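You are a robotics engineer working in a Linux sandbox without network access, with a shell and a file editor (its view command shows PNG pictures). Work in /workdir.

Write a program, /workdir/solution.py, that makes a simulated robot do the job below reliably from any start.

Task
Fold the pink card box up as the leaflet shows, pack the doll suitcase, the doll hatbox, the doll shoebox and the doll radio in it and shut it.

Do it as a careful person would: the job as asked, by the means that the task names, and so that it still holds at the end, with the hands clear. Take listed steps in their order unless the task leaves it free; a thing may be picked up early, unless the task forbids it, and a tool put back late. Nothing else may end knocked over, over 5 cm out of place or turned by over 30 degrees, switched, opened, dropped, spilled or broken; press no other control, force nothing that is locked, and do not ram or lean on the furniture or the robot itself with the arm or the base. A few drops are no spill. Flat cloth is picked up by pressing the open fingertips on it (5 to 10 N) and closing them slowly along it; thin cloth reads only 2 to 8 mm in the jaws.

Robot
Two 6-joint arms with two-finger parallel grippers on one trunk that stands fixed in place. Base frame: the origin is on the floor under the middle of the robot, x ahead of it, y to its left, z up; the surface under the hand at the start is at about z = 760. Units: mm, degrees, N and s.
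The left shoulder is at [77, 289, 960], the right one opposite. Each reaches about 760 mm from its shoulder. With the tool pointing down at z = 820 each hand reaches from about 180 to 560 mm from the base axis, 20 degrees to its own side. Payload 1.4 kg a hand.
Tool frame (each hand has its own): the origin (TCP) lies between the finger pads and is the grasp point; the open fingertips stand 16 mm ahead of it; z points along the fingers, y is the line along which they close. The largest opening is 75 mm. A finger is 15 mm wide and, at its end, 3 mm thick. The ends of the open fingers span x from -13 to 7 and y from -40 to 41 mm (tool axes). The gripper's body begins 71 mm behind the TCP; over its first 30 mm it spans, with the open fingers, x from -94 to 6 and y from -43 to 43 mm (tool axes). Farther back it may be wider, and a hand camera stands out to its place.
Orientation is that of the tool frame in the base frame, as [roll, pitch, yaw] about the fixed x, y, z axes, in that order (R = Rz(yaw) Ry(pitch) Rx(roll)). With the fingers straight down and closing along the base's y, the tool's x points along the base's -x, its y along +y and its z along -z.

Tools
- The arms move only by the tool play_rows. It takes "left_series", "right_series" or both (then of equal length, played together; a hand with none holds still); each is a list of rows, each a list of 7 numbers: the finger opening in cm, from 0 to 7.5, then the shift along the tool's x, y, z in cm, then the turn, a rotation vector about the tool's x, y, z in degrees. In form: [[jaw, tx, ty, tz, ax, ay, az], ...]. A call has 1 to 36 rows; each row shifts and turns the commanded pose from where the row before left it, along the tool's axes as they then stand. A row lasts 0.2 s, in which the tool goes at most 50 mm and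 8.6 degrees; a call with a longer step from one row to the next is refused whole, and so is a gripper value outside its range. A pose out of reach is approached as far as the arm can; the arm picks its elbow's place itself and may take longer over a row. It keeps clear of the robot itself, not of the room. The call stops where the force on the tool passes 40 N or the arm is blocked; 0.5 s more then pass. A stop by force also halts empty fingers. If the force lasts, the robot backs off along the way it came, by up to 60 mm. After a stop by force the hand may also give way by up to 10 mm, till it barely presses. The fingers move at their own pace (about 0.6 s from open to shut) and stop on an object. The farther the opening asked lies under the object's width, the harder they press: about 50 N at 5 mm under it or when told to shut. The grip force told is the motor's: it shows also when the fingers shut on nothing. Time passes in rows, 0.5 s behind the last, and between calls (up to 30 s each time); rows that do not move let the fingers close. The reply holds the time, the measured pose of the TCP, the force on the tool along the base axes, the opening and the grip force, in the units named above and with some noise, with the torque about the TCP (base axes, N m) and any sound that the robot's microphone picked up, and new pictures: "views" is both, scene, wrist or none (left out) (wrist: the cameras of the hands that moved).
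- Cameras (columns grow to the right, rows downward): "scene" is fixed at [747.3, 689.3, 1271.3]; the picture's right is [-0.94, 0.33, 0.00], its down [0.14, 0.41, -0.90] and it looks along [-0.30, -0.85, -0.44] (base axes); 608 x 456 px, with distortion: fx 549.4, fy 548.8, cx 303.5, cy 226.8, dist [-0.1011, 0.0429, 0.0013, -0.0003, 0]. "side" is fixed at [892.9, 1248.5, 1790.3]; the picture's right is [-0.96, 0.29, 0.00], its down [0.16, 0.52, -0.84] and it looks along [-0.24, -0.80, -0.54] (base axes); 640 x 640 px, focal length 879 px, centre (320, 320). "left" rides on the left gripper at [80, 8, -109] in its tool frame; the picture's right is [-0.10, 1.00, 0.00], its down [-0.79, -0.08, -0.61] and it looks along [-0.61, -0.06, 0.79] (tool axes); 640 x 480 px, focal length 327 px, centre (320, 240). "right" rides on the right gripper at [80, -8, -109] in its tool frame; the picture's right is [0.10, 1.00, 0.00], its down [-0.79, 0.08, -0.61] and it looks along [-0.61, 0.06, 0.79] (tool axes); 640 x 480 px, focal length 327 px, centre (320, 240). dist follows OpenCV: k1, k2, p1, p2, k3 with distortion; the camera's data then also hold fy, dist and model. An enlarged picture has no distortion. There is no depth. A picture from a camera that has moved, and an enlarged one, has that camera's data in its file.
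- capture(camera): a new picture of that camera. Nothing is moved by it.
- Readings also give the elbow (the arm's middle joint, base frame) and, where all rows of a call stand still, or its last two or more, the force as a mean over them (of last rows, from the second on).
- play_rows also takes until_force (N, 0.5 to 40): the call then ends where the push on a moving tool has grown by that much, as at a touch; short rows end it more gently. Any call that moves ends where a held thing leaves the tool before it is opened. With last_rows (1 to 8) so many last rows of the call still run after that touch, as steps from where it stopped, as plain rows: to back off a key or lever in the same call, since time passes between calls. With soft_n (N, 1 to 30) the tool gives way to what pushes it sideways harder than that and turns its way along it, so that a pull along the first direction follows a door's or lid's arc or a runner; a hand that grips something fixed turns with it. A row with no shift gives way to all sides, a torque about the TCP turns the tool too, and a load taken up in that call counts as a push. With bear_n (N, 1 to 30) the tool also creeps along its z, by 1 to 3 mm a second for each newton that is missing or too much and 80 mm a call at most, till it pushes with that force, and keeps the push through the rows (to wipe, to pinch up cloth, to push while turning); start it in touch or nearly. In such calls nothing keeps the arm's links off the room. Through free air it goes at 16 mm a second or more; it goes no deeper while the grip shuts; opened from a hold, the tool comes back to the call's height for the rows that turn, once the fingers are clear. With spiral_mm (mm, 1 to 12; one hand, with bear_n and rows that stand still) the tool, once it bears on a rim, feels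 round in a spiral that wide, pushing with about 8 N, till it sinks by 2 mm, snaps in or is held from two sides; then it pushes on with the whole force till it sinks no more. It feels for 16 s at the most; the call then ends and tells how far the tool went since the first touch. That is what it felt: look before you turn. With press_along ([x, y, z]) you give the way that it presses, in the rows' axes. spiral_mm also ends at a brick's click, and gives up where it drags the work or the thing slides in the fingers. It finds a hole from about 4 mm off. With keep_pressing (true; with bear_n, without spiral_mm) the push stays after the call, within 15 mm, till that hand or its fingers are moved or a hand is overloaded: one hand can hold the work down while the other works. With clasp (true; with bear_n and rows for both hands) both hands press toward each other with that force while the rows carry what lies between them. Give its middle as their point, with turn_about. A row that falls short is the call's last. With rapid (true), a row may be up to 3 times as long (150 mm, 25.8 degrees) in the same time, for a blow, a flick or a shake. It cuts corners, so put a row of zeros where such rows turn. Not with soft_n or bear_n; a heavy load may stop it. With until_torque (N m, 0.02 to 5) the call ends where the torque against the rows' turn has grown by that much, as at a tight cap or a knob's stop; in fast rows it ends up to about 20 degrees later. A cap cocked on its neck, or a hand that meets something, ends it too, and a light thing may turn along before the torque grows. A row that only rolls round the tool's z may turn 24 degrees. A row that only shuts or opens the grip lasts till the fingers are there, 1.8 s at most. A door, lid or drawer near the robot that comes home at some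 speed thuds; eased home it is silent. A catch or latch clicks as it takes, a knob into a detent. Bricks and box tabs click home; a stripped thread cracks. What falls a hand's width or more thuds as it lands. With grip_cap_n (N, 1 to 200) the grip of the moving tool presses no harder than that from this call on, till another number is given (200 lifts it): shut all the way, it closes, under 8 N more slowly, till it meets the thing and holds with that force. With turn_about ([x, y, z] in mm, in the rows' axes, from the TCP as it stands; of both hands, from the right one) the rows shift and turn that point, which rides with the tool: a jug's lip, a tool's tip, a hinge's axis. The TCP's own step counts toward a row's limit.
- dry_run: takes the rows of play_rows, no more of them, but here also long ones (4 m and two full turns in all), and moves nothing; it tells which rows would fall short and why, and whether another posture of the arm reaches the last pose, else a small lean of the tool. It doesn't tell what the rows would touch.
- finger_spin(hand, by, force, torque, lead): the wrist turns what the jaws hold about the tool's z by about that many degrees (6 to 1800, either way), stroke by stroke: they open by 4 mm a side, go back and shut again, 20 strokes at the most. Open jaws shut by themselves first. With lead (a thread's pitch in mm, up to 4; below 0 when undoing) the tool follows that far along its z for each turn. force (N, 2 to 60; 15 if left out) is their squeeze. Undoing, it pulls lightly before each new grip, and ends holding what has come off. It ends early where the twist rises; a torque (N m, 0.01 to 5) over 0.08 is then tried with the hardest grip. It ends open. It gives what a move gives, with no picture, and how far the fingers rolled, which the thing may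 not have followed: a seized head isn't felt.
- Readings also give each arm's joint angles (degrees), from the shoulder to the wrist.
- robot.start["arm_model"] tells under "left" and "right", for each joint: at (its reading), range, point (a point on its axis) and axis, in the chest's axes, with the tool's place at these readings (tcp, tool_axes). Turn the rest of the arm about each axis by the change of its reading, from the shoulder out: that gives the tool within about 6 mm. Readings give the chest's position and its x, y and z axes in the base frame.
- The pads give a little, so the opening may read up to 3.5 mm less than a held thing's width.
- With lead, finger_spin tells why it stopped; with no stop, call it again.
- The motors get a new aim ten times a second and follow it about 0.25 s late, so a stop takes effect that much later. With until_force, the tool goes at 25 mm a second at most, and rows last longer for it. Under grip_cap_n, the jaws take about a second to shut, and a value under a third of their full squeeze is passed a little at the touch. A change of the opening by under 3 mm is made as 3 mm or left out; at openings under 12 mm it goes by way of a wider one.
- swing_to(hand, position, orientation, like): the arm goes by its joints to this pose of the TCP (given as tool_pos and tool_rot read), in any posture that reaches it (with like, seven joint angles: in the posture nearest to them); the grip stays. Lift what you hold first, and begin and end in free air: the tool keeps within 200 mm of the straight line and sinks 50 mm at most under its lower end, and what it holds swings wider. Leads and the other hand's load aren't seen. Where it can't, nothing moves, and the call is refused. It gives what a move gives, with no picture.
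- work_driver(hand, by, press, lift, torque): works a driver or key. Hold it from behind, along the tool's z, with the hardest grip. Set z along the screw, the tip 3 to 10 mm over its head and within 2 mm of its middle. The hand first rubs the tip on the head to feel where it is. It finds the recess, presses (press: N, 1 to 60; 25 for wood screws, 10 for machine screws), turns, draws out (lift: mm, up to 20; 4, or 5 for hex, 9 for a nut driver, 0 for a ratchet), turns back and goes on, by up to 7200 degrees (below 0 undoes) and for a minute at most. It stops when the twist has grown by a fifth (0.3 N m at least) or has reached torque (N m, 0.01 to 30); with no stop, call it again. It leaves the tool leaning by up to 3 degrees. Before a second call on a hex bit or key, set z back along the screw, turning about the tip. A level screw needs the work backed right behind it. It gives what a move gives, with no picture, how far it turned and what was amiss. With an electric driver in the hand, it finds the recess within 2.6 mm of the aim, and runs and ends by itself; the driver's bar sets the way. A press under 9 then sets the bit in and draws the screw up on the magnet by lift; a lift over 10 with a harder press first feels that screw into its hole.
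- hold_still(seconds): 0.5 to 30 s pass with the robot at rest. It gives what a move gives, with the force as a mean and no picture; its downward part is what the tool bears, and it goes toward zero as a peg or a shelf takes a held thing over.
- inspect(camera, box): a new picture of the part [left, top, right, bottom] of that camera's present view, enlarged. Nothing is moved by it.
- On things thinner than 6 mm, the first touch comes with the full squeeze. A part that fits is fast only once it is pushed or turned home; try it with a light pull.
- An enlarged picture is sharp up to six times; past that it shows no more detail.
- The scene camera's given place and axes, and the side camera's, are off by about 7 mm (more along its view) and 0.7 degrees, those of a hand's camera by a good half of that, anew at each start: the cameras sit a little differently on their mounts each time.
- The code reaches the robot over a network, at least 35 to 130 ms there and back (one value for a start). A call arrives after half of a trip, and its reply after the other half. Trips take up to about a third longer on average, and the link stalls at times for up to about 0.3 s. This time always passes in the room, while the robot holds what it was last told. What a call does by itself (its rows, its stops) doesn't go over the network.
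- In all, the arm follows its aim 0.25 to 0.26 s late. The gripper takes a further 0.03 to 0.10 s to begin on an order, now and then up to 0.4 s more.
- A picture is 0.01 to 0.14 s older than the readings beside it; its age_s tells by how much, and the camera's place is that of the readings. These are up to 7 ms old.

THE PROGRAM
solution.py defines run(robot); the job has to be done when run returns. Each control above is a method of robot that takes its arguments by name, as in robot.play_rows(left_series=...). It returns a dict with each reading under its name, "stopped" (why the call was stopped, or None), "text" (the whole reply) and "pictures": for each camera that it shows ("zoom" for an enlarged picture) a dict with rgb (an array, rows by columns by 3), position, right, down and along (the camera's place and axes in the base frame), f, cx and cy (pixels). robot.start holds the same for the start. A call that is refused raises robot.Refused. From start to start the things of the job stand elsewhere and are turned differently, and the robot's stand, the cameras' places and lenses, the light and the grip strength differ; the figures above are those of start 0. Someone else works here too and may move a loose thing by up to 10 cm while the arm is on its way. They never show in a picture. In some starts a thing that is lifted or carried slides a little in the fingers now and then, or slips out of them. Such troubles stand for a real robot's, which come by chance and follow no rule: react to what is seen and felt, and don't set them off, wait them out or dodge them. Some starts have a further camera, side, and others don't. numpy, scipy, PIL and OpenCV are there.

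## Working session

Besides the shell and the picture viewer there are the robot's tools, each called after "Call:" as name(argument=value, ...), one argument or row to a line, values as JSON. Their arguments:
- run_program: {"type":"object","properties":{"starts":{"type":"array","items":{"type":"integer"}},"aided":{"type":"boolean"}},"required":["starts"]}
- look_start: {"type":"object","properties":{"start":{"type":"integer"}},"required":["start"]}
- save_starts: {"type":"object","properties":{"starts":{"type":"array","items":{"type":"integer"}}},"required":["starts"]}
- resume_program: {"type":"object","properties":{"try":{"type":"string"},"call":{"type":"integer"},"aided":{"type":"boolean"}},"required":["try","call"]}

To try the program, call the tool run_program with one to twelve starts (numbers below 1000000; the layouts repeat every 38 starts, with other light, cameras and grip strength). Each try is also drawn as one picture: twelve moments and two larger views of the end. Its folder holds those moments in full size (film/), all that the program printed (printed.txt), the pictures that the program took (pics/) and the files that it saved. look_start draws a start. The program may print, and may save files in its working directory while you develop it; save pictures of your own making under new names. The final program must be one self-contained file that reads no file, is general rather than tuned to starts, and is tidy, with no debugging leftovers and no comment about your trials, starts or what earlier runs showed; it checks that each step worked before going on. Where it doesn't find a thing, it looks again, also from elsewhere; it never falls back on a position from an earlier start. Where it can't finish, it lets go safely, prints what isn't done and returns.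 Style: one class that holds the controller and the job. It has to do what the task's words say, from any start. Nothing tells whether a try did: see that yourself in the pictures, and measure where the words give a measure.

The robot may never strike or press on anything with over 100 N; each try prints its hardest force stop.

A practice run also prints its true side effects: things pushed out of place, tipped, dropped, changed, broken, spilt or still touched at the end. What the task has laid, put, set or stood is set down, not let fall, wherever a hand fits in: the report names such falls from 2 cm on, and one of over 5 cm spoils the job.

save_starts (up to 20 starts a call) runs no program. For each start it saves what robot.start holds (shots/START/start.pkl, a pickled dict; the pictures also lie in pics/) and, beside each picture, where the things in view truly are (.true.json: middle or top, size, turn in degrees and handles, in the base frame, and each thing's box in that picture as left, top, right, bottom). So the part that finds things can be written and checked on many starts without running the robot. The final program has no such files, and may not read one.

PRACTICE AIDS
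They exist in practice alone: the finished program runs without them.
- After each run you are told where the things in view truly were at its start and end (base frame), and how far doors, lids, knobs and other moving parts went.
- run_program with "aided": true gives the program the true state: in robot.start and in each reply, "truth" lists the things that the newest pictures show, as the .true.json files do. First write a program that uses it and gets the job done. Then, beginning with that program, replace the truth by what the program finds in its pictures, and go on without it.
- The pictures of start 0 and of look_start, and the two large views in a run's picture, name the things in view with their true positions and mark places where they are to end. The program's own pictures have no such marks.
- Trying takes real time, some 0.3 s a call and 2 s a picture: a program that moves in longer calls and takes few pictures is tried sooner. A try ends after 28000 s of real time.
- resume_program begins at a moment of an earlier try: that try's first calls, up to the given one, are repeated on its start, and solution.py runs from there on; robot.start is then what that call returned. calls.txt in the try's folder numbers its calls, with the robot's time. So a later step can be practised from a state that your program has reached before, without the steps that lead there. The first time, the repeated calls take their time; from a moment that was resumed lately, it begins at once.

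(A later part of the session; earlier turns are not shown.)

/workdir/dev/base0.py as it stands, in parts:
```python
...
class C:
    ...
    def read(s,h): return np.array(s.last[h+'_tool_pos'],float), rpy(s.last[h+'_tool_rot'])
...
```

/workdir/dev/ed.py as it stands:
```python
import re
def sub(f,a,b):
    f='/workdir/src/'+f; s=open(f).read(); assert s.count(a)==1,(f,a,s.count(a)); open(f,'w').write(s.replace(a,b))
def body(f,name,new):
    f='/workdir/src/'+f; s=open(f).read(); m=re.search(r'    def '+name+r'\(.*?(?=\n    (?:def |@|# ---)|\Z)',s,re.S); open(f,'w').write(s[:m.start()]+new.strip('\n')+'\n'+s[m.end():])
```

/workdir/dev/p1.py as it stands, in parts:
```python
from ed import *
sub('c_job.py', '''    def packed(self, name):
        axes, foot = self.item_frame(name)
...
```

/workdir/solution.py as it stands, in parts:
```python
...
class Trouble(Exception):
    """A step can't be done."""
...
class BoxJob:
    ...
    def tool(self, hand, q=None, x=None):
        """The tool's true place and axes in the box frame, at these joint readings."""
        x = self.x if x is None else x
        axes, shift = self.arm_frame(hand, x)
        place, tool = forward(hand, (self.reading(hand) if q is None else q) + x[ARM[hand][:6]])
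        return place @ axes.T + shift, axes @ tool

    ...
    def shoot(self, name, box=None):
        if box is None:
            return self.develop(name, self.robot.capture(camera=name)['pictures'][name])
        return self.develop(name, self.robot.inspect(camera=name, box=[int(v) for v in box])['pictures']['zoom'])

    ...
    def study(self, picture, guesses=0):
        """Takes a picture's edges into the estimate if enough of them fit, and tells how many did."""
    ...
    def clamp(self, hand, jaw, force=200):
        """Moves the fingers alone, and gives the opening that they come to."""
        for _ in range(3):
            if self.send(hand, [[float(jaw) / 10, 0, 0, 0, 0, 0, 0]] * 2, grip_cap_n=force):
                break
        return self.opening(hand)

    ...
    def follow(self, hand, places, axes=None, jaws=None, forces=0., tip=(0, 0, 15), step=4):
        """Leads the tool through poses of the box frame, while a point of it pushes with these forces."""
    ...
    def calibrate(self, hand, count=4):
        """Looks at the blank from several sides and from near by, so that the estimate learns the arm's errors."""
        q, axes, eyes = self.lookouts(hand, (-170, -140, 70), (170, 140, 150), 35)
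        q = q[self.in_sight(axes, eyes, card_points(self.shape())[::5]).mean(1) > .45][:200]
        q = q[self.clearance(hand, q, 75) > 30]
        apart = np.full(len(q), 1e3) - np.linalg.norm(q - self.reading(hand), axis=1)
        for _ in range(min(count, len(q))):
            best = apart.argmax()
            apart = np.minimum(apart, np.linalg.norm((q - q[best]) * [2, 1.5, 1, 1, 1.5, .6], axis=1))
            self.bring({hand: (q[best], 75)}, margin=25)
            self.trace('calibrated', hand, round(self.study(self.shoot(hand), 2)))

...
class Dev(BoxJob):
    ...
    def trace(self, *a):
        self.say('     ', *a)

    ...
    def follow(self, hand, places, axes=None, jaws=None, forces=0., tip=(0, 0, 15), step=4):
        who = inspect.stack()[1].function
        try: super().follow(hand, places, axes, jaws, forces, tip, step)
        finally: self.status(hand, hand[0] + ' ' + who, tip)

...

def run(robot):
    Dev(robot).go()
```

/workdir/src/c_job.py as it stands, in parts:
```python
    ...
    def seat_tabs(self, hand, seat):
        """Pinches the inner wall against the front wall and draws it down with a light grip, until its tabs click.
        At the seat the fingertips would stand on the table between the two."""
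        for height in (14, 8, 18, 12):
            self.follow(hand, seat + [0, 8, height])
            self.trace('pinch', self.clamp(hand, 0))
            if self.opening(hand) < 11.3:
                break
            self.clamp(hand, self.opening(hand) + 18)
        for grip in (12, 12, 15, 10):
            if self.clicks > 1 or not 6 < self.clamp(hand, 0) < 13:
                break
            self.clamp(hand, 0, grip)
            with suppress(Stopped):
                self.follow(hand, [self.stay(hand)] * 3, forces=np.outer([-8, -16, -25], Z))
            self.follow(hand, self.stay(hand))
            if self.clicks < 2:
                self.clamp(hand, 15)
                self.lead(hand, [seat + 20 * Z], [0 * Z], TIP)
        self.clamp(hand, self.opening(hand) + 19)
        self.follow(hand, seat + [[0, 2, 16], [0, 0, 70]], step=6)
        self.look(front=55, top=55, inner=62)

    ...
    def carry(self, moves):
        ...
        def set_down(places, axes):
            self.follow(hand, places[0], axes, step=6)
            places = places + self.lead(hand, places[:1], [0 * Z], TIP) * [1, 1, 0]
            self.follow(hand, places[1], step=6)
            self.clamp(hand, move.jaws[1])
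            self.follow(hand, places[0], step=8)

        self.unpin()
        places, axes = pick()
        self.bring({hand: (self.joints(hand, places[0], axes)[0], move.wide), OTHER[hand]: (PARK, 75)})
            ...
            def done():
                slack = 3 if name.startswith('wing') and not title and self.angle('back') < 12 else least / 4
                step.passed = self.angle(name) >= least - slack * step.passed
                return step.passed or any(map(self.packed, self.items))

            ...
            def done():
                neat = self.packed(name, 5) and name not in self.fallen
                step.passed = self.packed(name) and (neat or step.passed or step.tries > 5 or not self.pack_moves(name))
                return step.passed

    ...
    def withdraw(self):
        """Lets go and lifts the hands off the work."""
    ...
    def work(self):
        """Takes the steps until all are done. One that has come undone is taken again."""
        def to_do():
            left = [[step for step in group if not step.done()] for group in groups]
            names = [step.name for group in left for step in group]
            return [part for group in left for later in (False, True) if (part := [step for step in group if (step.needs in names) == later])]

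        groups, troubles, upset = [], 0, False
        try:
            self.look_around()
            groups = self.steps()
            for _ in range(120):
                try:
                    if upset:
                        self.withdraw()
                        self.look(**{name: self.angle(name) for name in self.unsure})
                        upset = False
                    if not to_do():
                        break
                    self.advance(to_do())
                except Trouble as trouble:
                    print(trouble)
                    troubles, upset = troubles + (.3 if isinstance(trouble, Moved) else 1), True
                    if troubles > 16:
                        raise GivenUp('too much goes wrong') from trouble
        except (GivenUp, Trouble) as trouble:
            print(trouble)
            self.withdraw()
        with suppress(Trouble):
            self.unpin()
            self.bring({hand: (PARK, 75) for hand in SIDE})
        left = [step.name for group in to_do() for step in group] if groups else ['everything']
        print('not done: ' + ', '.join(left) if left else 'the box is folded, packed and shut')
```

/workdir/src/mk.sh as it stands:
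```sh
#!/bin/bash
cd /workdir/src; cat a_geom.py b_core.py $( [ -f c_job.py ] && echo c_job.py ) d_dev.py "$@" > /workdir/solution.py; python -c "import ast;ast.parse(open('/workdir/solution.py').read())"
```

```bash
cd /workdir/dev; cat > p2.py <<'EOF'
from ed import *
sub('c_job.py', '''            self.follow(hand, places[1], step=6)
            self.clamp(hand, move.jaws[1])
''', '''            self.follow(hand, places[1], step=6)
            if self.tool(hand)[0][2] > places[1, 2] + 28:
                self.follow(hand, places[0], step=6)
                raise Trouble(f'the {name} came down on a wall')
            self.clamp(hand, move.jaws[1])
''')
sub('c_job.py', '''        """Takes the steps until all are done. One that has come undone is taken again."""
''', '''        """Takes the steps until all are done. One that has come undone is taken again. A call that the robot refuses,
        or a search that is left with no candidates, counts as a trouble too."""
''')
sub('c_job.py', '''        groups, troubles, upset = [], 0, False
''', '''        groups, troubles, upset, setbacks = [], 0, False, (Trouble, self.robot.Refused, ValueError, IndexError)
''')
sub('c_job.py', '''                except Trouble as trouble:
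                    print(trouble)
''', '''                except setbacks as trouble:
                    print(trouble)
''')
sub('c_job.py', '''        except (GivenUp, Trouble) as trouble:
            print(trouble)
            self.withdraw()
        with suppress(Trouble):
''', '''        except (GivenUp, *setbacks) as trouble:
            print(trouble)
            with suppress(*setbacks):
                self.withdraw()
        with suppress(*setbacks):
''')
EOF
python p2.py; cat > ../src/final.py <<'EOF'
import re, ast
s = ''.join(open(f'/workdir/src/{n}.py').read() for n in ('a_geom', 'b_core', 'c_job'))
s = s.replace("self.trace('calibrated', hand, round(self.study(self.shoot(hand), 2)))", "self.study(self.shoot(hand), 2)")
s = s.replace("self.trace('pinch', self.clamp(hand, 0))", "self.clamp(hand, 0)")
for l in re.findall(r'^ *self\.trace\(.*\n', s, re.M): print('dropped', l.strip()[:150])
s = re.sub(r'^ *self\.trace\(.*\n', '', s, flags=re.M)
s = s.rstrip('\n') + '\n\n\ndef run(robot):\n    BoxJob(robot).work()\n'
assert 'trace' not in s
ast.parse(s)
open('/workdir/solution.py', 'w').write(s)
EOF
cd ../src; python final.py; cd ..; wc solution.py; python -m pyflakes solution.py 2>&1 | head; python - <<'EOF'
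import ast,re
s=open('/workdir/solution.py').read()
t=ast.parse(s)
names=[n.name for n in ast.walk(t) if isinstance(n,(ast.FunctionDef,ast.ClassDef))]
for n in t.body:
    if isinstance(n,ast.Assign):
        names+=[x.id for tg in n.targets for x in ast.walk(tg) if isinstance(x,ast.Name)]
    if isinstance(n,(ast.Import,ast.ImportFrom)):
        names+=[(a.asname or a.name) for a in n.names]
print('unused',[n for n in set(names) if len(re.findall(r'\b'+n+r'\b',s))<2])
attrs=set(re.findall(r'self\.(\w+)',s)); print('attr once',[a for a in attrs if len(re.findall(r'[. ]'+a+r'\b',s))<2])
print(max(map(len,s.split('\n'))), [l for l in s.split('\n') if re.search(r'open\(|print\(|start \d|trial\b|debug',l)])
EOF
```

```text
dropped self.trace('settle', [(round(a), j.x[BOX], ''.join(n[0] for n in names)) for a, j, names in trials])
dropped self.trace('RESYNC', hand, self.reading(hand) - self.goal[hand], self.reply[OTHER[hand] + '_contact_force'])
dropped self.trace('RESYNC', self.reply['stopped'], self.reading(hand) - self.goal[hand], self.reply[OTHER[hand] + '_contact_force'])
dropped self.trace('miss', miss)
dropped self.trace('share', share)
dropped self.trace('stand', round(atan2(-y, z)), self.point(hand, move.heel), self.point(hand, move.toe))
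dropped self.trace('likeness', tilt, round(likeness(before, view.image, view.free & (view.card > 0)), 2))
dropped self.trace('STEP', step.name)
  2579  19115 153501 solution.py
python3.13: No module named pyflakes
unused ['__init__', 'run']
attr once []
165 ['        _, job, fitted = max(trials, key=lambda trial: trial[0])', '                    print(trouble)', '            print(trouble)', "        print('not done: ' + ', '.join(left) if left else 'the box is folded, packed and shut')"]
```

Call:
run_program(
  starts=[400,401,402,403,404,405,406,407,408,409,410],
  aided=false,
)

```text
start 400: the program ran to its end; ended at 1653 s after 1303 calls; force stops 0; side effects: none; picture: runs/091_start400/film.png
truly, at the start (base frame, mm): pink card box middle [492.0, -173.0, 761.0], turned -115.0 degrees; doll suitcase middle [424.0, 80.0, 773.0], turned 13.0 degrees; pink card box inside top [493.0, -173.0, 763.0], turned -115.0 degrees; doll hatbox middle [514.0, 99.0, 773.0], turned 9.0 degrees; doll shoebox middle [410.0, 165.0, 773.0], turned 2.0 degrees; doll radio middle [501.0, 180.0, 772.0], turned 15.0 degrees; pink card box inner wall middle [356.0, -108.0, 761.0], turned to -0.0 degrees (shut 90.0, open 0.0); pink card box wall top middle [380.0, -120.0, 761.0], turned to -0.0 degrees (shut 90.0, open 0.0); pink card box front wall middle [405.0, -132.0, 761.0], turned to -0.0 degrees (shut 90.0, open 0.0); pink card box right front ear middle [352.0, -240.0, 761.0], turned to -0.0 degrees (shut 90.0, open 0.0); small white tray middle [462.0, 132.0, 765.0], turned 9.0 degrees; pink card box left front ear middle [455.0, -22.0, 761.0], turned to -0.0 degrees (shut 90.0, open 0.0); pink card box right side middle [440.0, -282.0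, 761.0], turned to 0.0 degrees (shut 90.0, open 0.0); pink card box left side middle [543.0, -64.0, 761.0], turned to 0.0 degrees (shut 90.0, open 0.0); pink card box back wall middle [578.0, -214.0, 761.0], turned to -0.0 degrees (shut 90.0, open 0.0); pink card box right back ear middle [526.0, -322.0, 761.0], turned to 0.0 degrees (shut 90.0, open 0.0)
truly, at the end (base frame, mm): pink card box middle [425.0, -102.0, 761.0], turned -178.0 degrees; doll suitcase middle [471.0, -94.0, 772.0], turned -70.0 degrees; pink card box inside top [425.0, -104.0, 763.0], turned -178.0 degrees; doll hatbox middle [370.0, -88.0, 772.0], turned -20.0 degrees; doll shoebox middle [380.0, -144.0, 772.0], turned 10.0 degrees; doll radio middle [425.0, -93.0, 771.0], turned -74.0 degrees; pink card box right back ear middle [359.0, -173.0, 785.0], turned to 89.7 degrees (shut 90.0, open 0.0); pink card box back wall middle [428.0, -174.0, 786.0], turned to 87.5 degrees (shut 90.0, open 0.0); pink card box right lid wing middle [335.0, -110.0, 790.0], turned to 95.7 degrees (shut 90.0, open 0.0); pink card box right side middle [329.0, -106.0, 786.0], turned to 90.9 degrees (shut 90.0, open 0.0); pink card box lid middle [425.0, -109.0, 808.0], turned to 93.5 degrees (shut 90.0, open 0.0); pink card box left back ear middle [497.0, -167.0, 785.0], turned to 89.8 degrees (shut 90.0, open 0.0)
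truly, parts that move: pink card box inner wall turns from 90 (shut) to 0 (open) degrees: -0 at the start, -0 to 109.5 on the way, 98.2 at the end; pink card box wall top turns from 90 (shut) to 0 (open) degrees: -0 at the start, -0 to 97.3 on the way, 80.9 at the end; pink card box front wall turns from 90 (shut) to 0 (open) degrees: -0 at the start, -0 to 90.7 on the way, 89.5 at the end; pink card box right front ear turns from 90 (shut) to 0 (open) degrees: -0 at the start, -78.9 to 172 on the way, 89.6 at the end; pink card box left front ear turns from 90 (shut) to 0 (open) degrees: -0 at the start, -78.9 to 172 on the way, 89.6 at the end; pink card box right side turns from 90 (shut) to 0 (open) degrees: 0 at the start, 0 to 161.7 on the way, 90.9 at the end; pink card box left side turns from 90 (shut) to 0 (open) degrees: 0 at the start, 0 to 161.3 on the way, 91.6 at the end; pink card box back wall turns from 90 (shut) to 0 (open) degrees: -0 at the start, -2.1 to 90.6 on the way, 87.5 at the end
the shoebox was not in its place
the box is folded, packed and shut

start 401: the program ran to its end; ended at 1666 s after 1266 calls; force stops 0; side effects: none; picture: runs/091_start401/film.png
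truly, at the start (base frame, mm): pink card box middle [314.0, -246.0, 761.0], turned -159.0 degrees; doll suitcase middle [469.0, 117.0, 773.0], turned -125.0 degrees; pink card box inside top [315.0, -247.0, 763.0], turned -159.0 degrees; doll hatbox middle [414.0, 43.0, 773.0], turned -129.0 degrees; doll shoebox middle [536.0, 63.0, 773.0], turned -136.0 degrees; doll radio middle [478.0, -8.0, 772.0], turned -123.0 degrees; pink card box front wall middle [280.0, -156.0, 761.0], turned to -0.0 degrees (shut 90.0, open 0.0); pink card box left side middle [427.0, -202.0, 761.0], turned to 0.0 degrees (shut 90.0, open 0.0); pink card box back wall middle [349.0, -335.0, 761.0], turned to -0.0 degrees (shut 90.0, open 0.0); pink card box wall top middle [270.0, -130.0, 761.0], turned to -0.0 degrees (shut 90.0, open 0.0); pink card box left front ear middle [392.0, -111.0, 761.0], turned to -0.0 degrees (shut 90.0, open 0.0); pink card box right side middle [202.0, -289.0, 761.0], turned to 0.0 degrees (shut 90.0, open 0.0); pink card box inner wall middle [261.0, -105.0, 761.0], turned to 0.0 degrees (shut 90.0, open 0.0); pink card box left back ear middle [461.0, -291.0, 761.0], turned to 0.0 degrees (shut 90.0, open 0.0); pink card box right front ear middle [167.0, -198.0, 761.0], turned to -0.0 degrees (shut 90.0, open 0.0); pink card box right back ear middle [236.0, -377.0, 761.0], turned to 0.0 degrees (shut 90.0, open 0.0)
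truly, at the end (base frame, mm): pink card box middle [317.0, -152.0, 761.0], turned 178.0 degrees; doll suitcase middle [280.0, -125.0, 772.0], turned 173.0 degrees; pink card box inside top [317.0, -154.0, 763.0], turned 178.0 degrees; doll hatbox middle [267.0, -182.0, 772.0], turned -67.0 degrees; doll shoebox middle [364.0, -127.0, 772.0], turned -172.0 degrees; doll radio middle [362.0, -180.0, 771.0], turned -175.0 degrees; pink card box back wall middle [315.0, -225.0, 786.0], turned to 87.5 degrees (shut 90.0, open 0.0); pink card box right back ear middle [246.0, -218.0, 785.0], turned to 90.0 degrees (shut 90.0, open 0.0); pink card box lid middle [317.0, -159.0, 808.0], turned to 94.0 degrees (shut 90.0, open 0.0); red dress doll right leg middle [239.0, -580.0, 858.0], turned to 66.0 degrees (shut 0.0, open 90.0); pink card box left back ear middle [384.0, -222.0, 785.0], turned to 89.9 degrees (shut 90.0, open 0.0); red dress doll left leg middle [243.0, -580.0, 837.0], turned to 25.0 degrees (shut 0.0, open 90.0); red dress doll middle [249.0, -614.0, 858.0], turned -141.0 degrees; pink card box right lid wing middle [227.0, -154.0, 790.0], turned to 95.2 degrees (shut 90.0, open 0.0); toy swing middle [247.0, -601.0, 865.0], turned -125.0 degrees; swing seat middle [245.0, -589.0, 829.0], turned to 5.1 degrees (shut 0.0, open 45.0)
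truly, parts that move: pink card box front wall turns from 90 (shut) to 0 (open) degrees: -0 at the start, -0 to 90.8 on the way, 89.5 at the end; pink card box left side turns from 90 (shut) to 0 (open) degrees: 0 at the start, 0 to 161.4 on the way, 91.2 at the end; pink card box back wall turns from 90 (shut) to 0 (open) degrees: -0 at the start, -1 to 90.7 on the way, 87.5 at the end; pink card box wall top turns from 90 (shut) to 0 (open) degrees: -0 at the start, -0 to 96.3 on the way, 80.5 at the end; pink card box left front ear turns from 90 (shut) to 0 (open) degrees: -0 at the start, -78.9 to 172 on the way, 89.6 at the end; pink card box right side turns from 90 (shut) to 0 (open) degrees: 0 at the start, 0 to 155.7 on the way, 91.2 at the end; pink card box inner wall turns from 90 (shut) to 0 (open) degrees: 0 at the start, 0 to 110.1 on the way, 98.5 at the end; pink card box left back ear turns from 90 (shut) to 0 (open) degrees: 0 at the start, -78.9 to 172 on the way, 89.9 at the end
the fingers missed the suitcase
the box is folded, packed and shut

start 402: the program ran to its end; ended at 1341 s after 1064 calls; force stops 0; side effects: doll suitcase on the floor; doll suitcase was dropped, not set down; picture: runs/091_start402/film.png
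truly, at the start (base frame, mm): pink card box middle [421.0, -183.0, 761.0], turned -120.0 degrees; doll suitcase middle [630.0, 100.0, 773.0], turned -37.0 degrees; pink card box inside top [422.0, -184.0, 763.0], turned -120.0 degrees; doll hatbox middle [702.0, 43.0, 773.0], turned -41.0 degrees; doll shoebox middle [686.0, 165.0, 773.0], turned -48.0 degrees; doll radio middle [755.0, 105.0, 772.0], turned -35.0 degrees; pink card box wall top middle [314.0, -121.0, 761.0], turned to -0.0 degrees (shut 90.0, open 0.0); pink card box front wall middle [338.0, -135.0, 761.0], turned to -0.0 degrees (shut 90.0, open 0.0); pink card box inner wall middle [291.0, -108.0, 761.0], turned to 0.0 degrees (shut 90.0, open 0.0); pink card box right front ear middle [276.0, -239.0, 761.0], turned to -0.0 degrees (shut 90.0, open 0.0); pink card box right side middle [361.0, -287.0, 761.0], turned to 0.0 degrees (shut 90.0, open 0.0); pink card box left front ear middle [397.0, -30.0, 761.0], turned to -0.0 degrees (shut 90.0, open 0.0); pink card box left side middle [481.0, -78.0, 761.0], turned to 0.0 degrees (shut 90.0, open 0.0); pink card box back wall middle [504.0, -231.0, 761.0], turned to -0.0 degrees (shut 90.0, open 0.0); pink card box right back ear middle [443.0, -335.0, 761.0], turned to 0.0 degrees (shut 90.0, open 0.0); pink card box left back ear middle [564.0, -126.0, 761.0], turned to 0.0 degrees (shut 90.0, open 0.0)
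truly, at the end (base frame, mm): pink card box middle [400.0, -108.0, 761.0], turned -153.0 degrees; doll suitcase middle [267.0, 474.0, 9.0], turned 142.0 degrees; pink card box inside top [401.0, -109.0, 763.0], turned -153.0 degrees; doll hatbox middle [702.0, 43.0, 773.0], turned -41.0 degrees; doll shoebox middle [686.0, 165.0, 773.0], turned -48.0 degrees; doll radio middle [755.0, 105.0, 772.0], turned -35.0 degrees; pink card box right lid wing middle [391.0, -292.0, 840.0], turned to 95.0 degrees (shut 90.0, open 0.0); red dress doll right leg middle [416.0, -474.0, 858.0], turned to 66.0 degrees (shut 0.0, open 90.0); pink card box lid flap middle [501.0, -308.0, 879.0], turned to 56.9 degrees (shut 90.0, open 0.0); red dress doll right arm middle [423.0, -504.0, 876.0], turned to 45.5 degrees (shut 0.0, open 170.0); red dress doll left leg middle [420.0, -474.0, 837.0], turned to 25.0 degrees (shut 0.0, open 90.0); red dress doll middle [426.0, -508.0, 858.0], turned -141.0 degrees; toy swing middle [424.0, -495.0, 865.0], turned -125.0 degrees; red dress doll head middle [429.0, -529.0, 870.0], turned to 0.3 degrees (shut 0.0, open 50.0); red dress doll left arm middle [410.0, -514.0, 849.0], turned to 44.2 degrees (shut 0.0, open 170.0); swing seat middle [422.0, -483.0, 829.0], turned to 5.1 degrees (shut 0.0, open 45.0)
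truly, parts that move: pink card box wall top turns from 90 (shut) to 0 (open) degrees: -0 at the start, -0 to 98.1 on the way, 79.9 at the end; pink card box front wall turns from 90 (shut) to 0 (open) degrees: -0 at the start, -0 to 91 on the way, 89.5 at the end; pink card box inner wall turns from 90 (shut) to 0 (open) degrees: 0 at the start, 0 to 108.9 on the way, 99.1 at the end; pink card box right front ear turns from 90 (shut) to 0 (open) degrees: -0 at the start, -78.9 to 172 on the way, 89.6 at the end; pink card box right side turns from 90 (shut) to 0 (open) degrees: 0 at the start, 0 to 161.7 on the way, 91.6 at the end; pink card box left front ear turns from 90 (shut) to 0 (open) degrees: -0 at the start, -78.9 to 172 on the way, 89.6 at the end; pink card box left side turns from 90 (shut) to 0 (open) degrees: 0 at the start, 0 to 161.5 on the way, 91.6 at the end; pink card box back wall turns from 90 (shut) to 0 (open) degrees: -0 at the start, -1.1 to 89 on the way, 32.7 at the end
the suitcase isn't to be seen
not done: suitcase, hatbox, shoebox, radio, lid

start 403: the program ran to its end; ended at 1732 s after 1381 calls; force stops 0; side effects: none; picture: runs/091_start403/film.png
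truly, at the start (base frame, mm): pink card box middle [280.0, -190.0, 761.0], turned -115.0 degrees; doll suitcase middle [483.0, 164.0, 773.0], turned -121.0 degrees; pink card box inside top [282.0, -191.0, 763.0], turned -115.0 degrees; doll hatbox middle [433.0, 86.0, 773.0], turned -125.0 degrees; doll shoebox middle [553.0, 115.0, 773.0], turned -132.0 degrees; doll radio middle [501.0, 39.0, 772.0], turned -119.0 degrees; pink card box left side middle [331.0, -81.0, 761.0], turned to 0.0 degrees (shut 90.0, open 0.0); pink card box back wall middle [367.0, -231.0, 761.0], turned to -0.0 degrees (shut 90.0, open 0.0); pink card box front wall middle [193.0, -150.0, 761.0], turned to -0.0 degrees (shut 90.0, open 0.0); pink card box left back ear middle [417.0, -122.0, 761.0], turned to 0.0 degrees (shut 90.0, open 0.0); pink card box left front ear middle [243.0, -40.0, 761.0], turned to -0.0 degrees (shut 90.0, open 0.0); pink card box wall top middle [169.0, -138.0, 761.0], turned to -0.0 degrees (shut 90.0, open 0.0); pink card box inner wall middle [144.0, -127.0, 761.0], turned to 0.0 degrees (shut 90.0, open 0.0); pink card box right side middle [229.0, -300.0, 761.0], turned to 0.0 degrees (shut 90.0, open 0.0); pink card box right back ear middle [315.0, -340.0, 761.0], turned to 0.0 degrees (shut 90.0, open 0.0); pink card box lid middle [449.0, -269.0, 761.0], turned to 0.0 degrees (shut 90.0, open 0.0)
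truly, at the end (base frame, mm): pink card box middle [339.0, -123.0, 761.0], turned 5.0 degrees; doll suitcase middle [389.0, -132.0, 772.0], turned -90.0 degrees; pink card box inside top [339.0, -121.0, 763.0], turned 5.0 degrees; doll hatbox middle [289.0, -93.0, 772.0], turned -13.0 degrees; doll shoebox middle [294.0, -154.0, 772.0], turned 13.0 degrees; doll radio middle [350.0, -86.0, 771.0], turned 20.0 degrees; red dress doll right arm middle [282.0, -504.0, 876.0], turned to 45.5 degrees (shut 0.0, open 170.0); red dress doll right leg middle [275.0, -474.0, 858.0], turned to 66.0 degrees (shut 0.0, open 90.0); red dress doll middle [284.0, -508.0, 858.0], turned -141.0 degrees; red dress doll left leg middle [278.0, -474.0, 837.0], turned to 25.0 degrees (shut 0.0, open 90.0); red dress doll head middle [288.0, -529.0, 870.0], turned to 0.3 degrees (shut 0.0, open 50.0); toy swing middle [283.0, -495.0, 865.0], turned -125.0 degrees; red dress doll left arm middle [269.0, -514.0, 849.0], turned to 44.2 degrees (shut 0.0, open 170.0); swing seat middle [280.0, -483.0, 829.0], turned to 5.1 degrees (shut 0.0, open 45.0); pink card box wall top middle [345.0, -191.0, 810.0], turned to 80.4 degrees (shut 90.0, open 0.0); pink card box left front ear middle [279.0, -197.0, 785.0], turned to 89.6 degrees (shut 90.0, open 0.0)
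truly, parts that move: pink card box left side turns from 90 (shut) to 0 (open) degrees: 0 at the start, 0 to 161.5 on the way, 91.4 at the end; pink card box back wall turns from 90 (shut) to 0 (open) degrees: -0 at the start, -1.3 to 90.6 on the way, 87.4 at the end; pink card box front wall turns from 90 (shut) to 0 (open) degrees: -0 at the start, -0 to 91.1 on the way, 89.5 at the end; pink card box left back ear turns from 90 (shut) to 0 (open) degrees: 0 at the start, -78.9 to 172 on the way, 89.9 at the end; pink card box left front ear turns from 90 (shut) to 0 (open) degrees: -0 at the start, -78.9 to 172 on the way, 89.6 at the end; pink card box wall top turns from 90 (shut) to 0 (open) degrees: -0 at the start, -0 to 97.5 on the way, 80.4 at the end; pink card box inner wall turns from 90 (shut) to 0 (open) degrees: 0 at the start, 0 to 110.2 on the way, 98.6 at the end; pink card box right side turns from 90 (shut) to 0 (open) degrees: 0 at the start, 0 to 161.8 on the way, 91.3 at the end
the right arm would fall short: row 35, 36 (row 35: the arm would meet the robot's body; short by 3.0 mm and 0.0 degrees; no clear posture reaches the last pose from here)
the fingers missed the radio
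the box is folded, packed and shut

start 404: the program ran to its end; ended at 1600 s after 1277 calls; force stops 0; side effects: none; picture: runs/091_start404/film.png
truly, at the start (base frame, mm): pink card box middle [368.0, -271.0, 761.0], turned -128.0 degrees; doll suitcase middle [544.0, -11.0, 773.0], turned 2.0 degrees; pink card box inside top [369.0, -272.0, 763.0], turned -128.0 degrees; doll hatbox middle [636.0, -10.0, 773.0], turned -2.0 degrees; doll shoebox middle [547.0, 75.0, 773.0], turned -9.0 degrees; doll radio middle [639.0, 72.0, 772.0], turned 4.0 degrees; pink card box front wall middle [293.0, -212.0, 761.0], turned to -0.0 degrees (shut 90.0, open 0.0); pink card box back wall middle [443.0, -330.0, 761.0], turned to -0.0 degrees (shut 90.0, open 0.0); pink card box right side middle [293.0, -366.0, 761.0], turned to 0.0 degrees (shut 90.0, open 0.0); pink card box wall top middle [271.0, -195.0, 761.0], turned to -0.0 degrees (shut 90.0, open 0.0); pink card box left side middle [443.0, -176.0, 761.0], turned to 0.0 degrees (shut 90.0, open 0.0); pink card box right back ear middle [368.0, -425.0, 761.0], turned to 0.0 degrees (shut 90.0, open 0.0); pink card box right front ear middle [217.0, -306.0, 761.0], turned to -0.0 degrees (shut 90.0, open 0.0); pink card box inner wall middle [250.0, -178.0, 761.0], turned to 0.0 degrees (shut 90.0, open 0.0); pink card box left back ear middle [517.0, -235.0, 761.0], turned to 0.0 degrees (shut 90.0, open 0.0); pink card box left front ear middle [366.0, -116.0, 761.0], turned to -0.0 degrees (shut 90.0, open 0.0)
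truly, at the end (base frame, mm): pink card box middle [370.0, -157.0, 761.0], turned -162.0 degrees; doll suitcase middle [329.0, -192.0, 772.0], turned -84.0 degrees; pink card box inside top [370.0, -159.0, 763.0], turned -162.0 degrees; doll hatbox middle [427.0, -158.0, 772.0], turned -80.0 degrees; doll shoebox middle [403.0, -119.0, 772.0], turned 12.0 degrees; doll radio middle [380.0, -179.0, 771.0], turned -76.0 degrees; pink card box right back ear middle [326.0, -243.0, 785.0], turned to 90.0 degrees (shut 90.0, open 0.0); red dress doll right leg middle [310.0, -580.0, 858.0], turned to 66.0 degrees (shut 0.0, open 90.0); pink card box right lid wing middle [285.0, -190.0, 790.0], turned to 94.1 degrees (shut 90.0, open 0.0); pink card box right side middle [279.0, -187.0, 786.0], turned to 91.6 degrees (shut 90.0, open 0.0); pink card box back wall middle [393.0, -226.0, 786.0], turned to 87.5 degrees (shut 90.0, open 0.0); pink card box lid middle [372.0, -164.0, 808.0], turned to 93.9 degrees (shut 90.0, open 0.0); red dress doll right arm middle [317.0, -610.0, 876.0], turned to 45.5 degrees (shut 0.0, open 170.0); red dress doll left leg middle [314.0, -580.0, 837.0], turned to 25.0 degrees (shut 0.0, open 90.0); red dress doll middle [320.0, -614.0, 858.0], turned -141.0 degrees; toy swing middle [318.0, -601.0, 865.0], turned -125.0 degrees
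truly, parts that move: pink card box front wall turns from 90 (shut) to 0 (open) degrees: -0 at the start, -0 to 90.9 on the way, 89.5 at the end; pink card box back wall turns from 90 (shut) to 0 (open) degrees: -0 at the start, -1.4 to 90.6 on the way, 87.5 at the end; pink card box right side turns from 90 (shut) to 0 (open) degrees: 0 at the start, 0 to 160.4 on the way, 91.6 at the end; pink card box wall top turns from 90 (shut) to 0 (open) degrees: -0 at the start, -0 to 97.6 on the way, 80.4 at the end; pink card box left side turns from 90 (shut) to 0 (open) degrees: 0 at the start, 0 to 161.3 on the way, 91.2 at the end; pink card box right back ear turns from 90 (shut) to 0 (open) degrees: 0 at the start, -69.7 to 172 on the way, 90 at the end; pink card box right front ear turns from 90 (shut) to 0 (open) degrees: -0 at the start, -76.7 to 172 on the way, 89.6 at the end; pink card box inner wall turns from 90 (shut) to 0 (open) degrees: 0 at the start, 0 to 109.7 on the way, 98.7 at the end
the box is folded, packed and shut

start 405: the program ran to its end; ended at 1546 s after 1139 calls; force stops 0; side effects: none; picture: runs/091_start405/film.png
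truly, at the start (base frame, mm): pink card box middle [397.0, -119.0, 761.0], turned -125.0 degrees; doll suitcase middle [655.0, 205.0, 773.0], turned 163.0 degrees; pink card box inside top [399.0, -120.0, 763.0], turned -125.0 degrees; doll hatbox middle [569.0, 234.0, 773.0], turned 159.0 degrees; doll shoebox middle [624.0, 125.0, 773.0], turned 152.0 degrees; doll radio middle [539.0, 158.0, 772.0], turned 165.0 degrees; pink card box front wall middle [319.0, -64.0, 761.0], turned to -0.0 degrees (shut 90.0, open 0.0); pink card box wall top middle [297.0, -48.0, 761.0], turned to -0.0 degrees (shut 90.0, open 0.0); pink card box right front ear middle [248.0, -161.0, 761.0], turned to -0.0 degrees (shut 90.0, open 0.0); pink card box inner wall middle [275.0, -32.0, 761.0], turned to 0.0 degrees (shut 90.0, open 0.0); pink card box right side middle [328.0, -218.0, 761.0], turned to 0.0 degrees (shut 90.0, open 0.0); pink card box left front ear middle [387.0, 36.0, 761.0], turned to -0.0 degrees (shut 90.0, open 0.0); pink card box back wall middle [475.0, -174.0, 761.0], turned to -0.0 degrees (shut 90.0, open 0.0); pink card box left side middle [467.0, -20.0, 761.0], turned to 0.0 degrees (shut 90.0, open 0.0); pink card box right back ear middle [406.0, -272.0, 761.0], turned to 0.0 degrees (shut 90.0, open 0.0); pink card box left back ear middle [544.0, -75.0, 761.0], turned to 0.0 degrees (shut 90.0, open 0.0)
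truly, at the end (base frame, mm): pink card box middle [326.0, 12.0, 761.0], turned -140.0 degrees; doll suitcase middle [344.0, 61.0, 772.0], turned 143.0 degrees; pink card box inside top [327.0, 11.0, 763.0], turned -140.0 degrees; doll hatbox middle [314.0, -45.0, 772.0], turned 109.0 degrees; doll shoebox middle [283.0, -2.0, 772.0], turned 52.0 degrees; doll radio middle [367.0, 1.0, 771.0], turned 35.0 degrees; red dress doll right arm middle [353.0, -433.0, 876.0], turned to 45.5 degrees (shut 0.0, open 170.0); red dress doll right leg middle [345.0, -404.0, 858.0], turned to 66.0 degrees (shut 0.0, open 90.0); red dress doll head middle [359.0, -458.0, 870.0], turned to 0.3 degrees (shut 0.0, open 50.0); red dress doll middle [355.0, -438.0, 858.0], turned -141.0 degrees; toy swing middle [353.0, -424.0, 865.0], turned -125.0 degrees; red dress doll left leg middle [349.0, -403.0, 837.0], turned to 25.0 degrees (shut 0.0, open 90.0); swing seat middle [351.0, -413.0, 829.0], turned to 5.1 degrees (shut 0.0, open 45.0); big doll right leg middle [230.0, -518.0, 772.0], turned to 0.7 degrees (shut 0.0, open 90.0); big doll left leg middle [219.0, -536.0, 772.0], turned to 0.8 degrees (shut 0.0, open 90.0); pink card box left front ear middle [333.0, 108.0, 785.0], turned to 89.6 degrees (shut 90.0, open 0.0)
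truly, parts that move: pink card box front wall turns from 90 (shut) to 0 (open) degrees: -0 at the start, -0 to 90.8 on the way, 89.5 at the end; pink card box wall top turns from 90 (shut) to 0 (open) degrees: -0 at the start, -0 to 97.5 on the way, 79.5 at the end; pink card box right front ear turns from 90 (shut) to 0 (open) degrees: -0 at the start, -78.9 to 172 on the way, 89.6 at the end; pink card box inner wall turns from 90 (shut) to 0 (open) degrees: 0 at the start, 0 to 109.5 on the way, 99.5 at the end; pink card box right side turns from 90 (shut) to 0 (open) degrees: 0 at the start, 0 to 161.8 on the way, 91.6 at the end; pink card box left front ear turns from 90 (shut) to 0 (open) degrees: -0 at the start, -78.9 to 172 on the way, 89.6 at the end; pink card box back wall turns from 90 (shut) to 0 (open) degrees: -0 at the start, -2.5 to 90.6 on the way, 87.5 at the end; pink card box left side turns from 90 (shut) to 0 (open) degrees: 0 at the start, 0 to 161.5 on the way, 91.3 at the end
the box is folded, packed and shut

start 406: the program ran to its end; ended at 1553 s after 1203 calls; force stops 0; side effects: none; picture: runs/091_start406/film.png
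truly, at the start (base frame, mm): pink card box middle [280.0, -182.0, 761.0], turned -124.0 degrees; doll suitcase middle [559.0, 60.0, 773.0], turned 35.0 degrees; pink card box inside top [281.0, -183.0, 763.0], turned -124.0 degrees; doll hatbox middle [636.0, 110.0, 773.0], turned 31.0 degrees; doll shoebox middle [515.0, 134.0, 773.0], turned 24.0 degrees; doll radio middle [595.0, 181.0, 772.0], turned 37.0 degrees; pink card box left side middle [347.0, -82.0, 761.0], turned to 0.0 degrees (shut 90.0, open 0.0); pink card box front wall middle [201.0, -128.0, 761.0], turned to -0.0 degrees (shut 90.0, open 0.0); pink card box back wall middle [360.0, -235.0, 761.0], turned to -0.0 degrees (shut 90.0, open 0.0); pink card box left front ear middle [267.0, -27.0, 761.0], turned to -0.0 degrees (shut 90.0, open 0.0); pink card box left back ear middle [426.0, -135.0, 761.0], turned to 0.0 degrees (shut 90.0, open 0.0); pink card box wall top middle [178.0, -113.0, 761.0], turned to -0.0 degrees (shut 90.0, open 0.0); pink card box inner wall middle [156.0, -98.0, 761.0], turned to 0.0 degrees (shut 90.0, open 0.0); pink card box right side middle [213.0, -282.0, 761.0], turned to 0.0 degrees (shut 90.0, open 0.0); pink card box right front ear middle [132.0, -227.0, 761.0], turned to -0.0 degrees (shut 90.0, open 0.0); pink card box right back ear middle [292.0, -335.0, 761.0], turned to 0.0 degrees (shut 90.0, open 0.0)
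truly, at the end (base frame, mm): pink card box middle [359.0, -42.0, 761.0], turned 174.0 degrees; doll suitcase middle [307.0, -47.0, 772.0], turned -114.0 degrees; pink card box inside top [358.0, -44.0, 763.0], turned 174.0 degrees; doll hatbox middle [409.0, -74.0, 772.0], turned -48.0 degrees; doll shoebox middle [404.0, -25.0, 772.0], turned -11.0 degrees; doll radio middle [362.0, -59.0, 771.0], turned -109.0 degrees; red dress doll right arm middle [282.0, -504.0, 876.0], turned to 45.5 degrees (shut 0.0, open 170.0); red dress doll right leg middle [275.0, -474.0, 858.0], turned to 66.0 degrees (shut 0.0, open 90.0); red dress doll middle [284.0, -508.0, 858.0], turned -141.0 degrees; red dress doll left leg middle [278.0, -474.0, 837.0], turned to 25.0 degrees (shut 0.0, open 90.0); red dress doll head middle [288.0, -529.0, 870.0], turned to 0.3 degrees (shut 0.0, open 50.0); toy swing middle [283.0, -495.0, 865.0], turned -125.0 degrees; red dress doll left arm middle [269.0, -514.0, 849.0], turned to 44.2 degrees (shut 0.0, open 170.0); swing seat middle [280.0, -483.0, 829.0], turned to 5.1 degrees (shut 0.0, open 45.0); pink card box back wall middle [351.0, -114.0, 786.0], turned to 87.5 degrees (shut 90.0, open 0.0); pink card box right back ear middle [283.0, -103.0, 785.0], turned to 90.0 degrees (shut 90.0, open 0.0)
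truly, parts that move: pink card box left side turns from 90 (shut) to 0 (open) degrees: 0 at the start, 0 to 161.6 on the way, 91.1 at the end; pink card box front wall turns from 90 (shut) to 0 (open) degrees: -0 at the start, -0 to 90.7 on the way, 89.5 at the end; pink card box back wall turns from 90 (shut) to 0 (open) degrees: -0 at the start, -1.2 to 90.6 on the way, 87.5 at the end; pink card box left front ear turns from 90 (shut) to 0 (open) degrees: -0 at the start, -78.9 to 172 on the way, 89.6 at the end; pink card box left back ear turns from 90 (shut) to 0 (open) degrees: 0 at the start, -78.9 to 172 on the way, 89.7 at the end; pink card box wall top turns from 90 (shut) to 0 (open) degrees: -0 at the start, -0 to 97.5 on the way, 80 at the end; pink card box inner wall turns from 90 (shut) to 0 (open) degrees: 0 at the start, 0 to 110.3 on the way, 99 at the end; pink card box right side turns from 90 (shut) to 0 (open) degrees: 0 at the start, 0 to 161.7 on the way, 91.6 at the end
the box is folded, packed and shut

start 407: the program ran to its end; ended at 1462 s after 1159 calls; force stops 0; side effects: none; picture: runs/091_start407/film.png
truly, at the start (base frame, mm): pink card box middle [437.0, -169.0, 761.0], turned -111.0 degrees; doll suitcase middle [415.0, 80.0, 773.0], turned 9.0 degrees; pink card box inside top [439.0, -170.0, 763.0], turned -111.0 degrees; doll hatbox middle [506.0, 93.0, 773.0], turned 5.0 degrees; doll shoebox middle [407.0, 166.0, 773.0], turned -2.0 degrees; doll radio middle [498.0, 174.0, 772.0], turned 11.0 degrees; pink card box inner wall middle [297.0, -115.0, 761.0], turned to -0.0 degrees (shut 90.0, open 0.0); pink card box wall top middle [322.0, -125.0, 761.0], turned to -0.0 degrees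 (shut 90.0, open 0.0); pink card box front wall middle [348.0, -135.0, 761.0], turned to -0.0 degrees (shut 90.0, open 0.0); pink card box right front ear middle [303.0, -247.0, 761.0], turned to -0.0 degrees (shut 90.0, open 0.0); small white tray middle [456.0, 129.0, 765.0], turned 5.0 degrees; pink card box left front ear middle [390.0, -22.0, 761.0], turned to -0.0 degrees (shut 90.0, open 0.0); pink card box right side middle [394.0, -282.0, 761.0], turned to 0.0 degrees (shut 90.0, open 0.0); pink card box left side middle [481.0, -57.0, 761.0], turned to 0.0 degrees (shut 90.0, open 0.0); pink card box back wall middle [527.0, -204.0, 761.0], turned to -0.0 degrees (shut 90.0, open 0.0); pink card box right back ear middle [483.0, -316.0, 761.0], turned to 0.0 degrees (shut 90.0, open 0.0)
truly, at the end (base frame, mm): pink card box middle [371.0, -166.0, 761.0], turned -164.0 degrees; doll suitcase middle [423.0, -175.0, 772.0], turned -66.0 degrees; pink card box inside top [371.0, -168.0, 763.0], turned -164.0 degrees; doll hatbox middle [308.0, -156.0, 772.0], turned -32.0 degrees; doll shoebox middle [339.0, -198.0, 772.0], turned -146.0 degrees; doll radio middle [364.0, -143.0, 771.0], turned -69.0 degrees; pink card box right back ear middle [323.0, -251.0, 785.0], turned to 89.6 degrees (shut 90.0, open 0.0); pink card box right lid wing middle [285.0, -195.0, 788.0], turned to 95.2 degrees (shut 90.0, open 0.0); pink card box right side middle [278.0, -192.0, 786.0], turned to 90.9 degrees (shut 90.0, open 0.0); pink card box back wall middle [391.0, -236.0, 786.0], turned to 87.6 degrees (shut 90.0, open 0.0); pink card box lid middle [373.0, -173.0, 807.0], turned to 94.9 degrees (shut 90.0, open 0.0); pink card box left back ear middle [456.0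, -213.0, 785.0], turned to 89.8 degrees (shut 90.0, open 0.0); pink card box wall top middle [352.0, -100.0, 810.0], turned to 81.1 degrees (shut 90.0, open 0.0); pink card box right front ear middle [288.0, -118.0, 785.0], turned to 89.6 degrees (shut 90.0, open 0.0); pink card box inner wall middle [353.0, -104.0, 787.0], turned to 98.0 degrees (shut 90.0, open 0.0); pink card box lid flap middle [354.0, -108.0, 784.0], turned to 84.8 degrees (shut 90.0, open 0.0)
truly, parts that move: pink card box inner wall turns from 90 (shut) to 0 (open) degrees: -0 at the start, -0 to 111.9 on the way, 98 at the end; pink card box wall top turns from 90 (shut) to 0 (open) degrees: -0 at the start, -0 to 97.6 on the way, 81.1 at the end; pink card box front wall turns from 90 (shut) to 0 (open) degrees: -0 at the start, -0 to 90.7 on the way, 89.5 at the end; pink card box right front ear turns from 90 (shut) to 0 (open) degrees: -0 at the start, -78.9 to 172 on the way, 89.6 at the end; pink card box left front ear turns from 90 (shut) to 0 (open) degrees: -0 at the start, -78.9 to 172 on the way, 89.6 at the end; pink card box right side turns from 90 (shut) to 0 (open) degrees: 0 at the start, 0 to 161.7 on the way, 90.9 at the end; pink card box left side turns from 90 (shut) to 0 (open) degrees: 0 at the start, 0 to 161.8 on the way, 91.6 at the end; pink card box back wall turns from 90 (shut) to 0 (open) degrees: -0 at the start, -2.2 to 90.6 on the way, 87.6 at the end
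the box is folded, packed and shut

start 408: the program ran to its end; ended at 1635 s after 1253 calls; force stops 0; side effects: none; picture: runs/091_start408/film.png
truly, at the start (base frame, mm): pink card box middle [363.0, -168.0, 761.0], turned -147.0 degrees; doll suitcase middle [476.0, 64.0, 773.0], turned -31.0 degrees; pink card box inside top [364.0, -170.0, 763.0], turned -147.0 degrees; doll hatbox middle [554.0, 15.0, 773.0], turned -35.0 degrees; doll shoebox middle [525.0, 135.0, 773.0], turned -42.0 degrees; doll radio middle [601.0, 82.0, 772.0], turned -29.0 degrees; pink card box front wall middle [311.0, -88.0, 761.0], turned to -0.0 degrees (shut 90.0, open 0.0); pink card box wall top middle [296.0, -65.0, 761.0], turned to -0.0 degrees (shut 90.0, open 0.0); pink card box inner wall middle [281.0, -43.0, 761.0], turned to 0.0 degrees (shut 90.0, open 0.0); pink card box right front ear middle [209.0, -153.0, 761.0], turned to -0.0 degrees (shut 90.0, open 0.0); pink card box right side middle [262.0, -234.0, 761.0], turned to 0.0 degrees (shut 90.0, open 0.0); pink card box left front ear middle [411.0, -21.0, 761.0], turned to -0.0 degrees (shut 90.0, open 0.0); pink card box left side middle [464.0, -102.0, 761.0], turned to 0.0 degrees (shut 90.0, open 0.0); pink card box back wall middle [416.0, -248.0, 761.0], turned to -0.0 degrees (shut 90.0, open 0.0); pink card box right back ear middle [315.0, -314.0, 761.0], turned to 0.0 degrees (shut 90.0, open 0.0); pink card box left back ear middle [516.0, -182.0, 761.0], turned to 0.0 degrees (shut 90.0, open 0.0)
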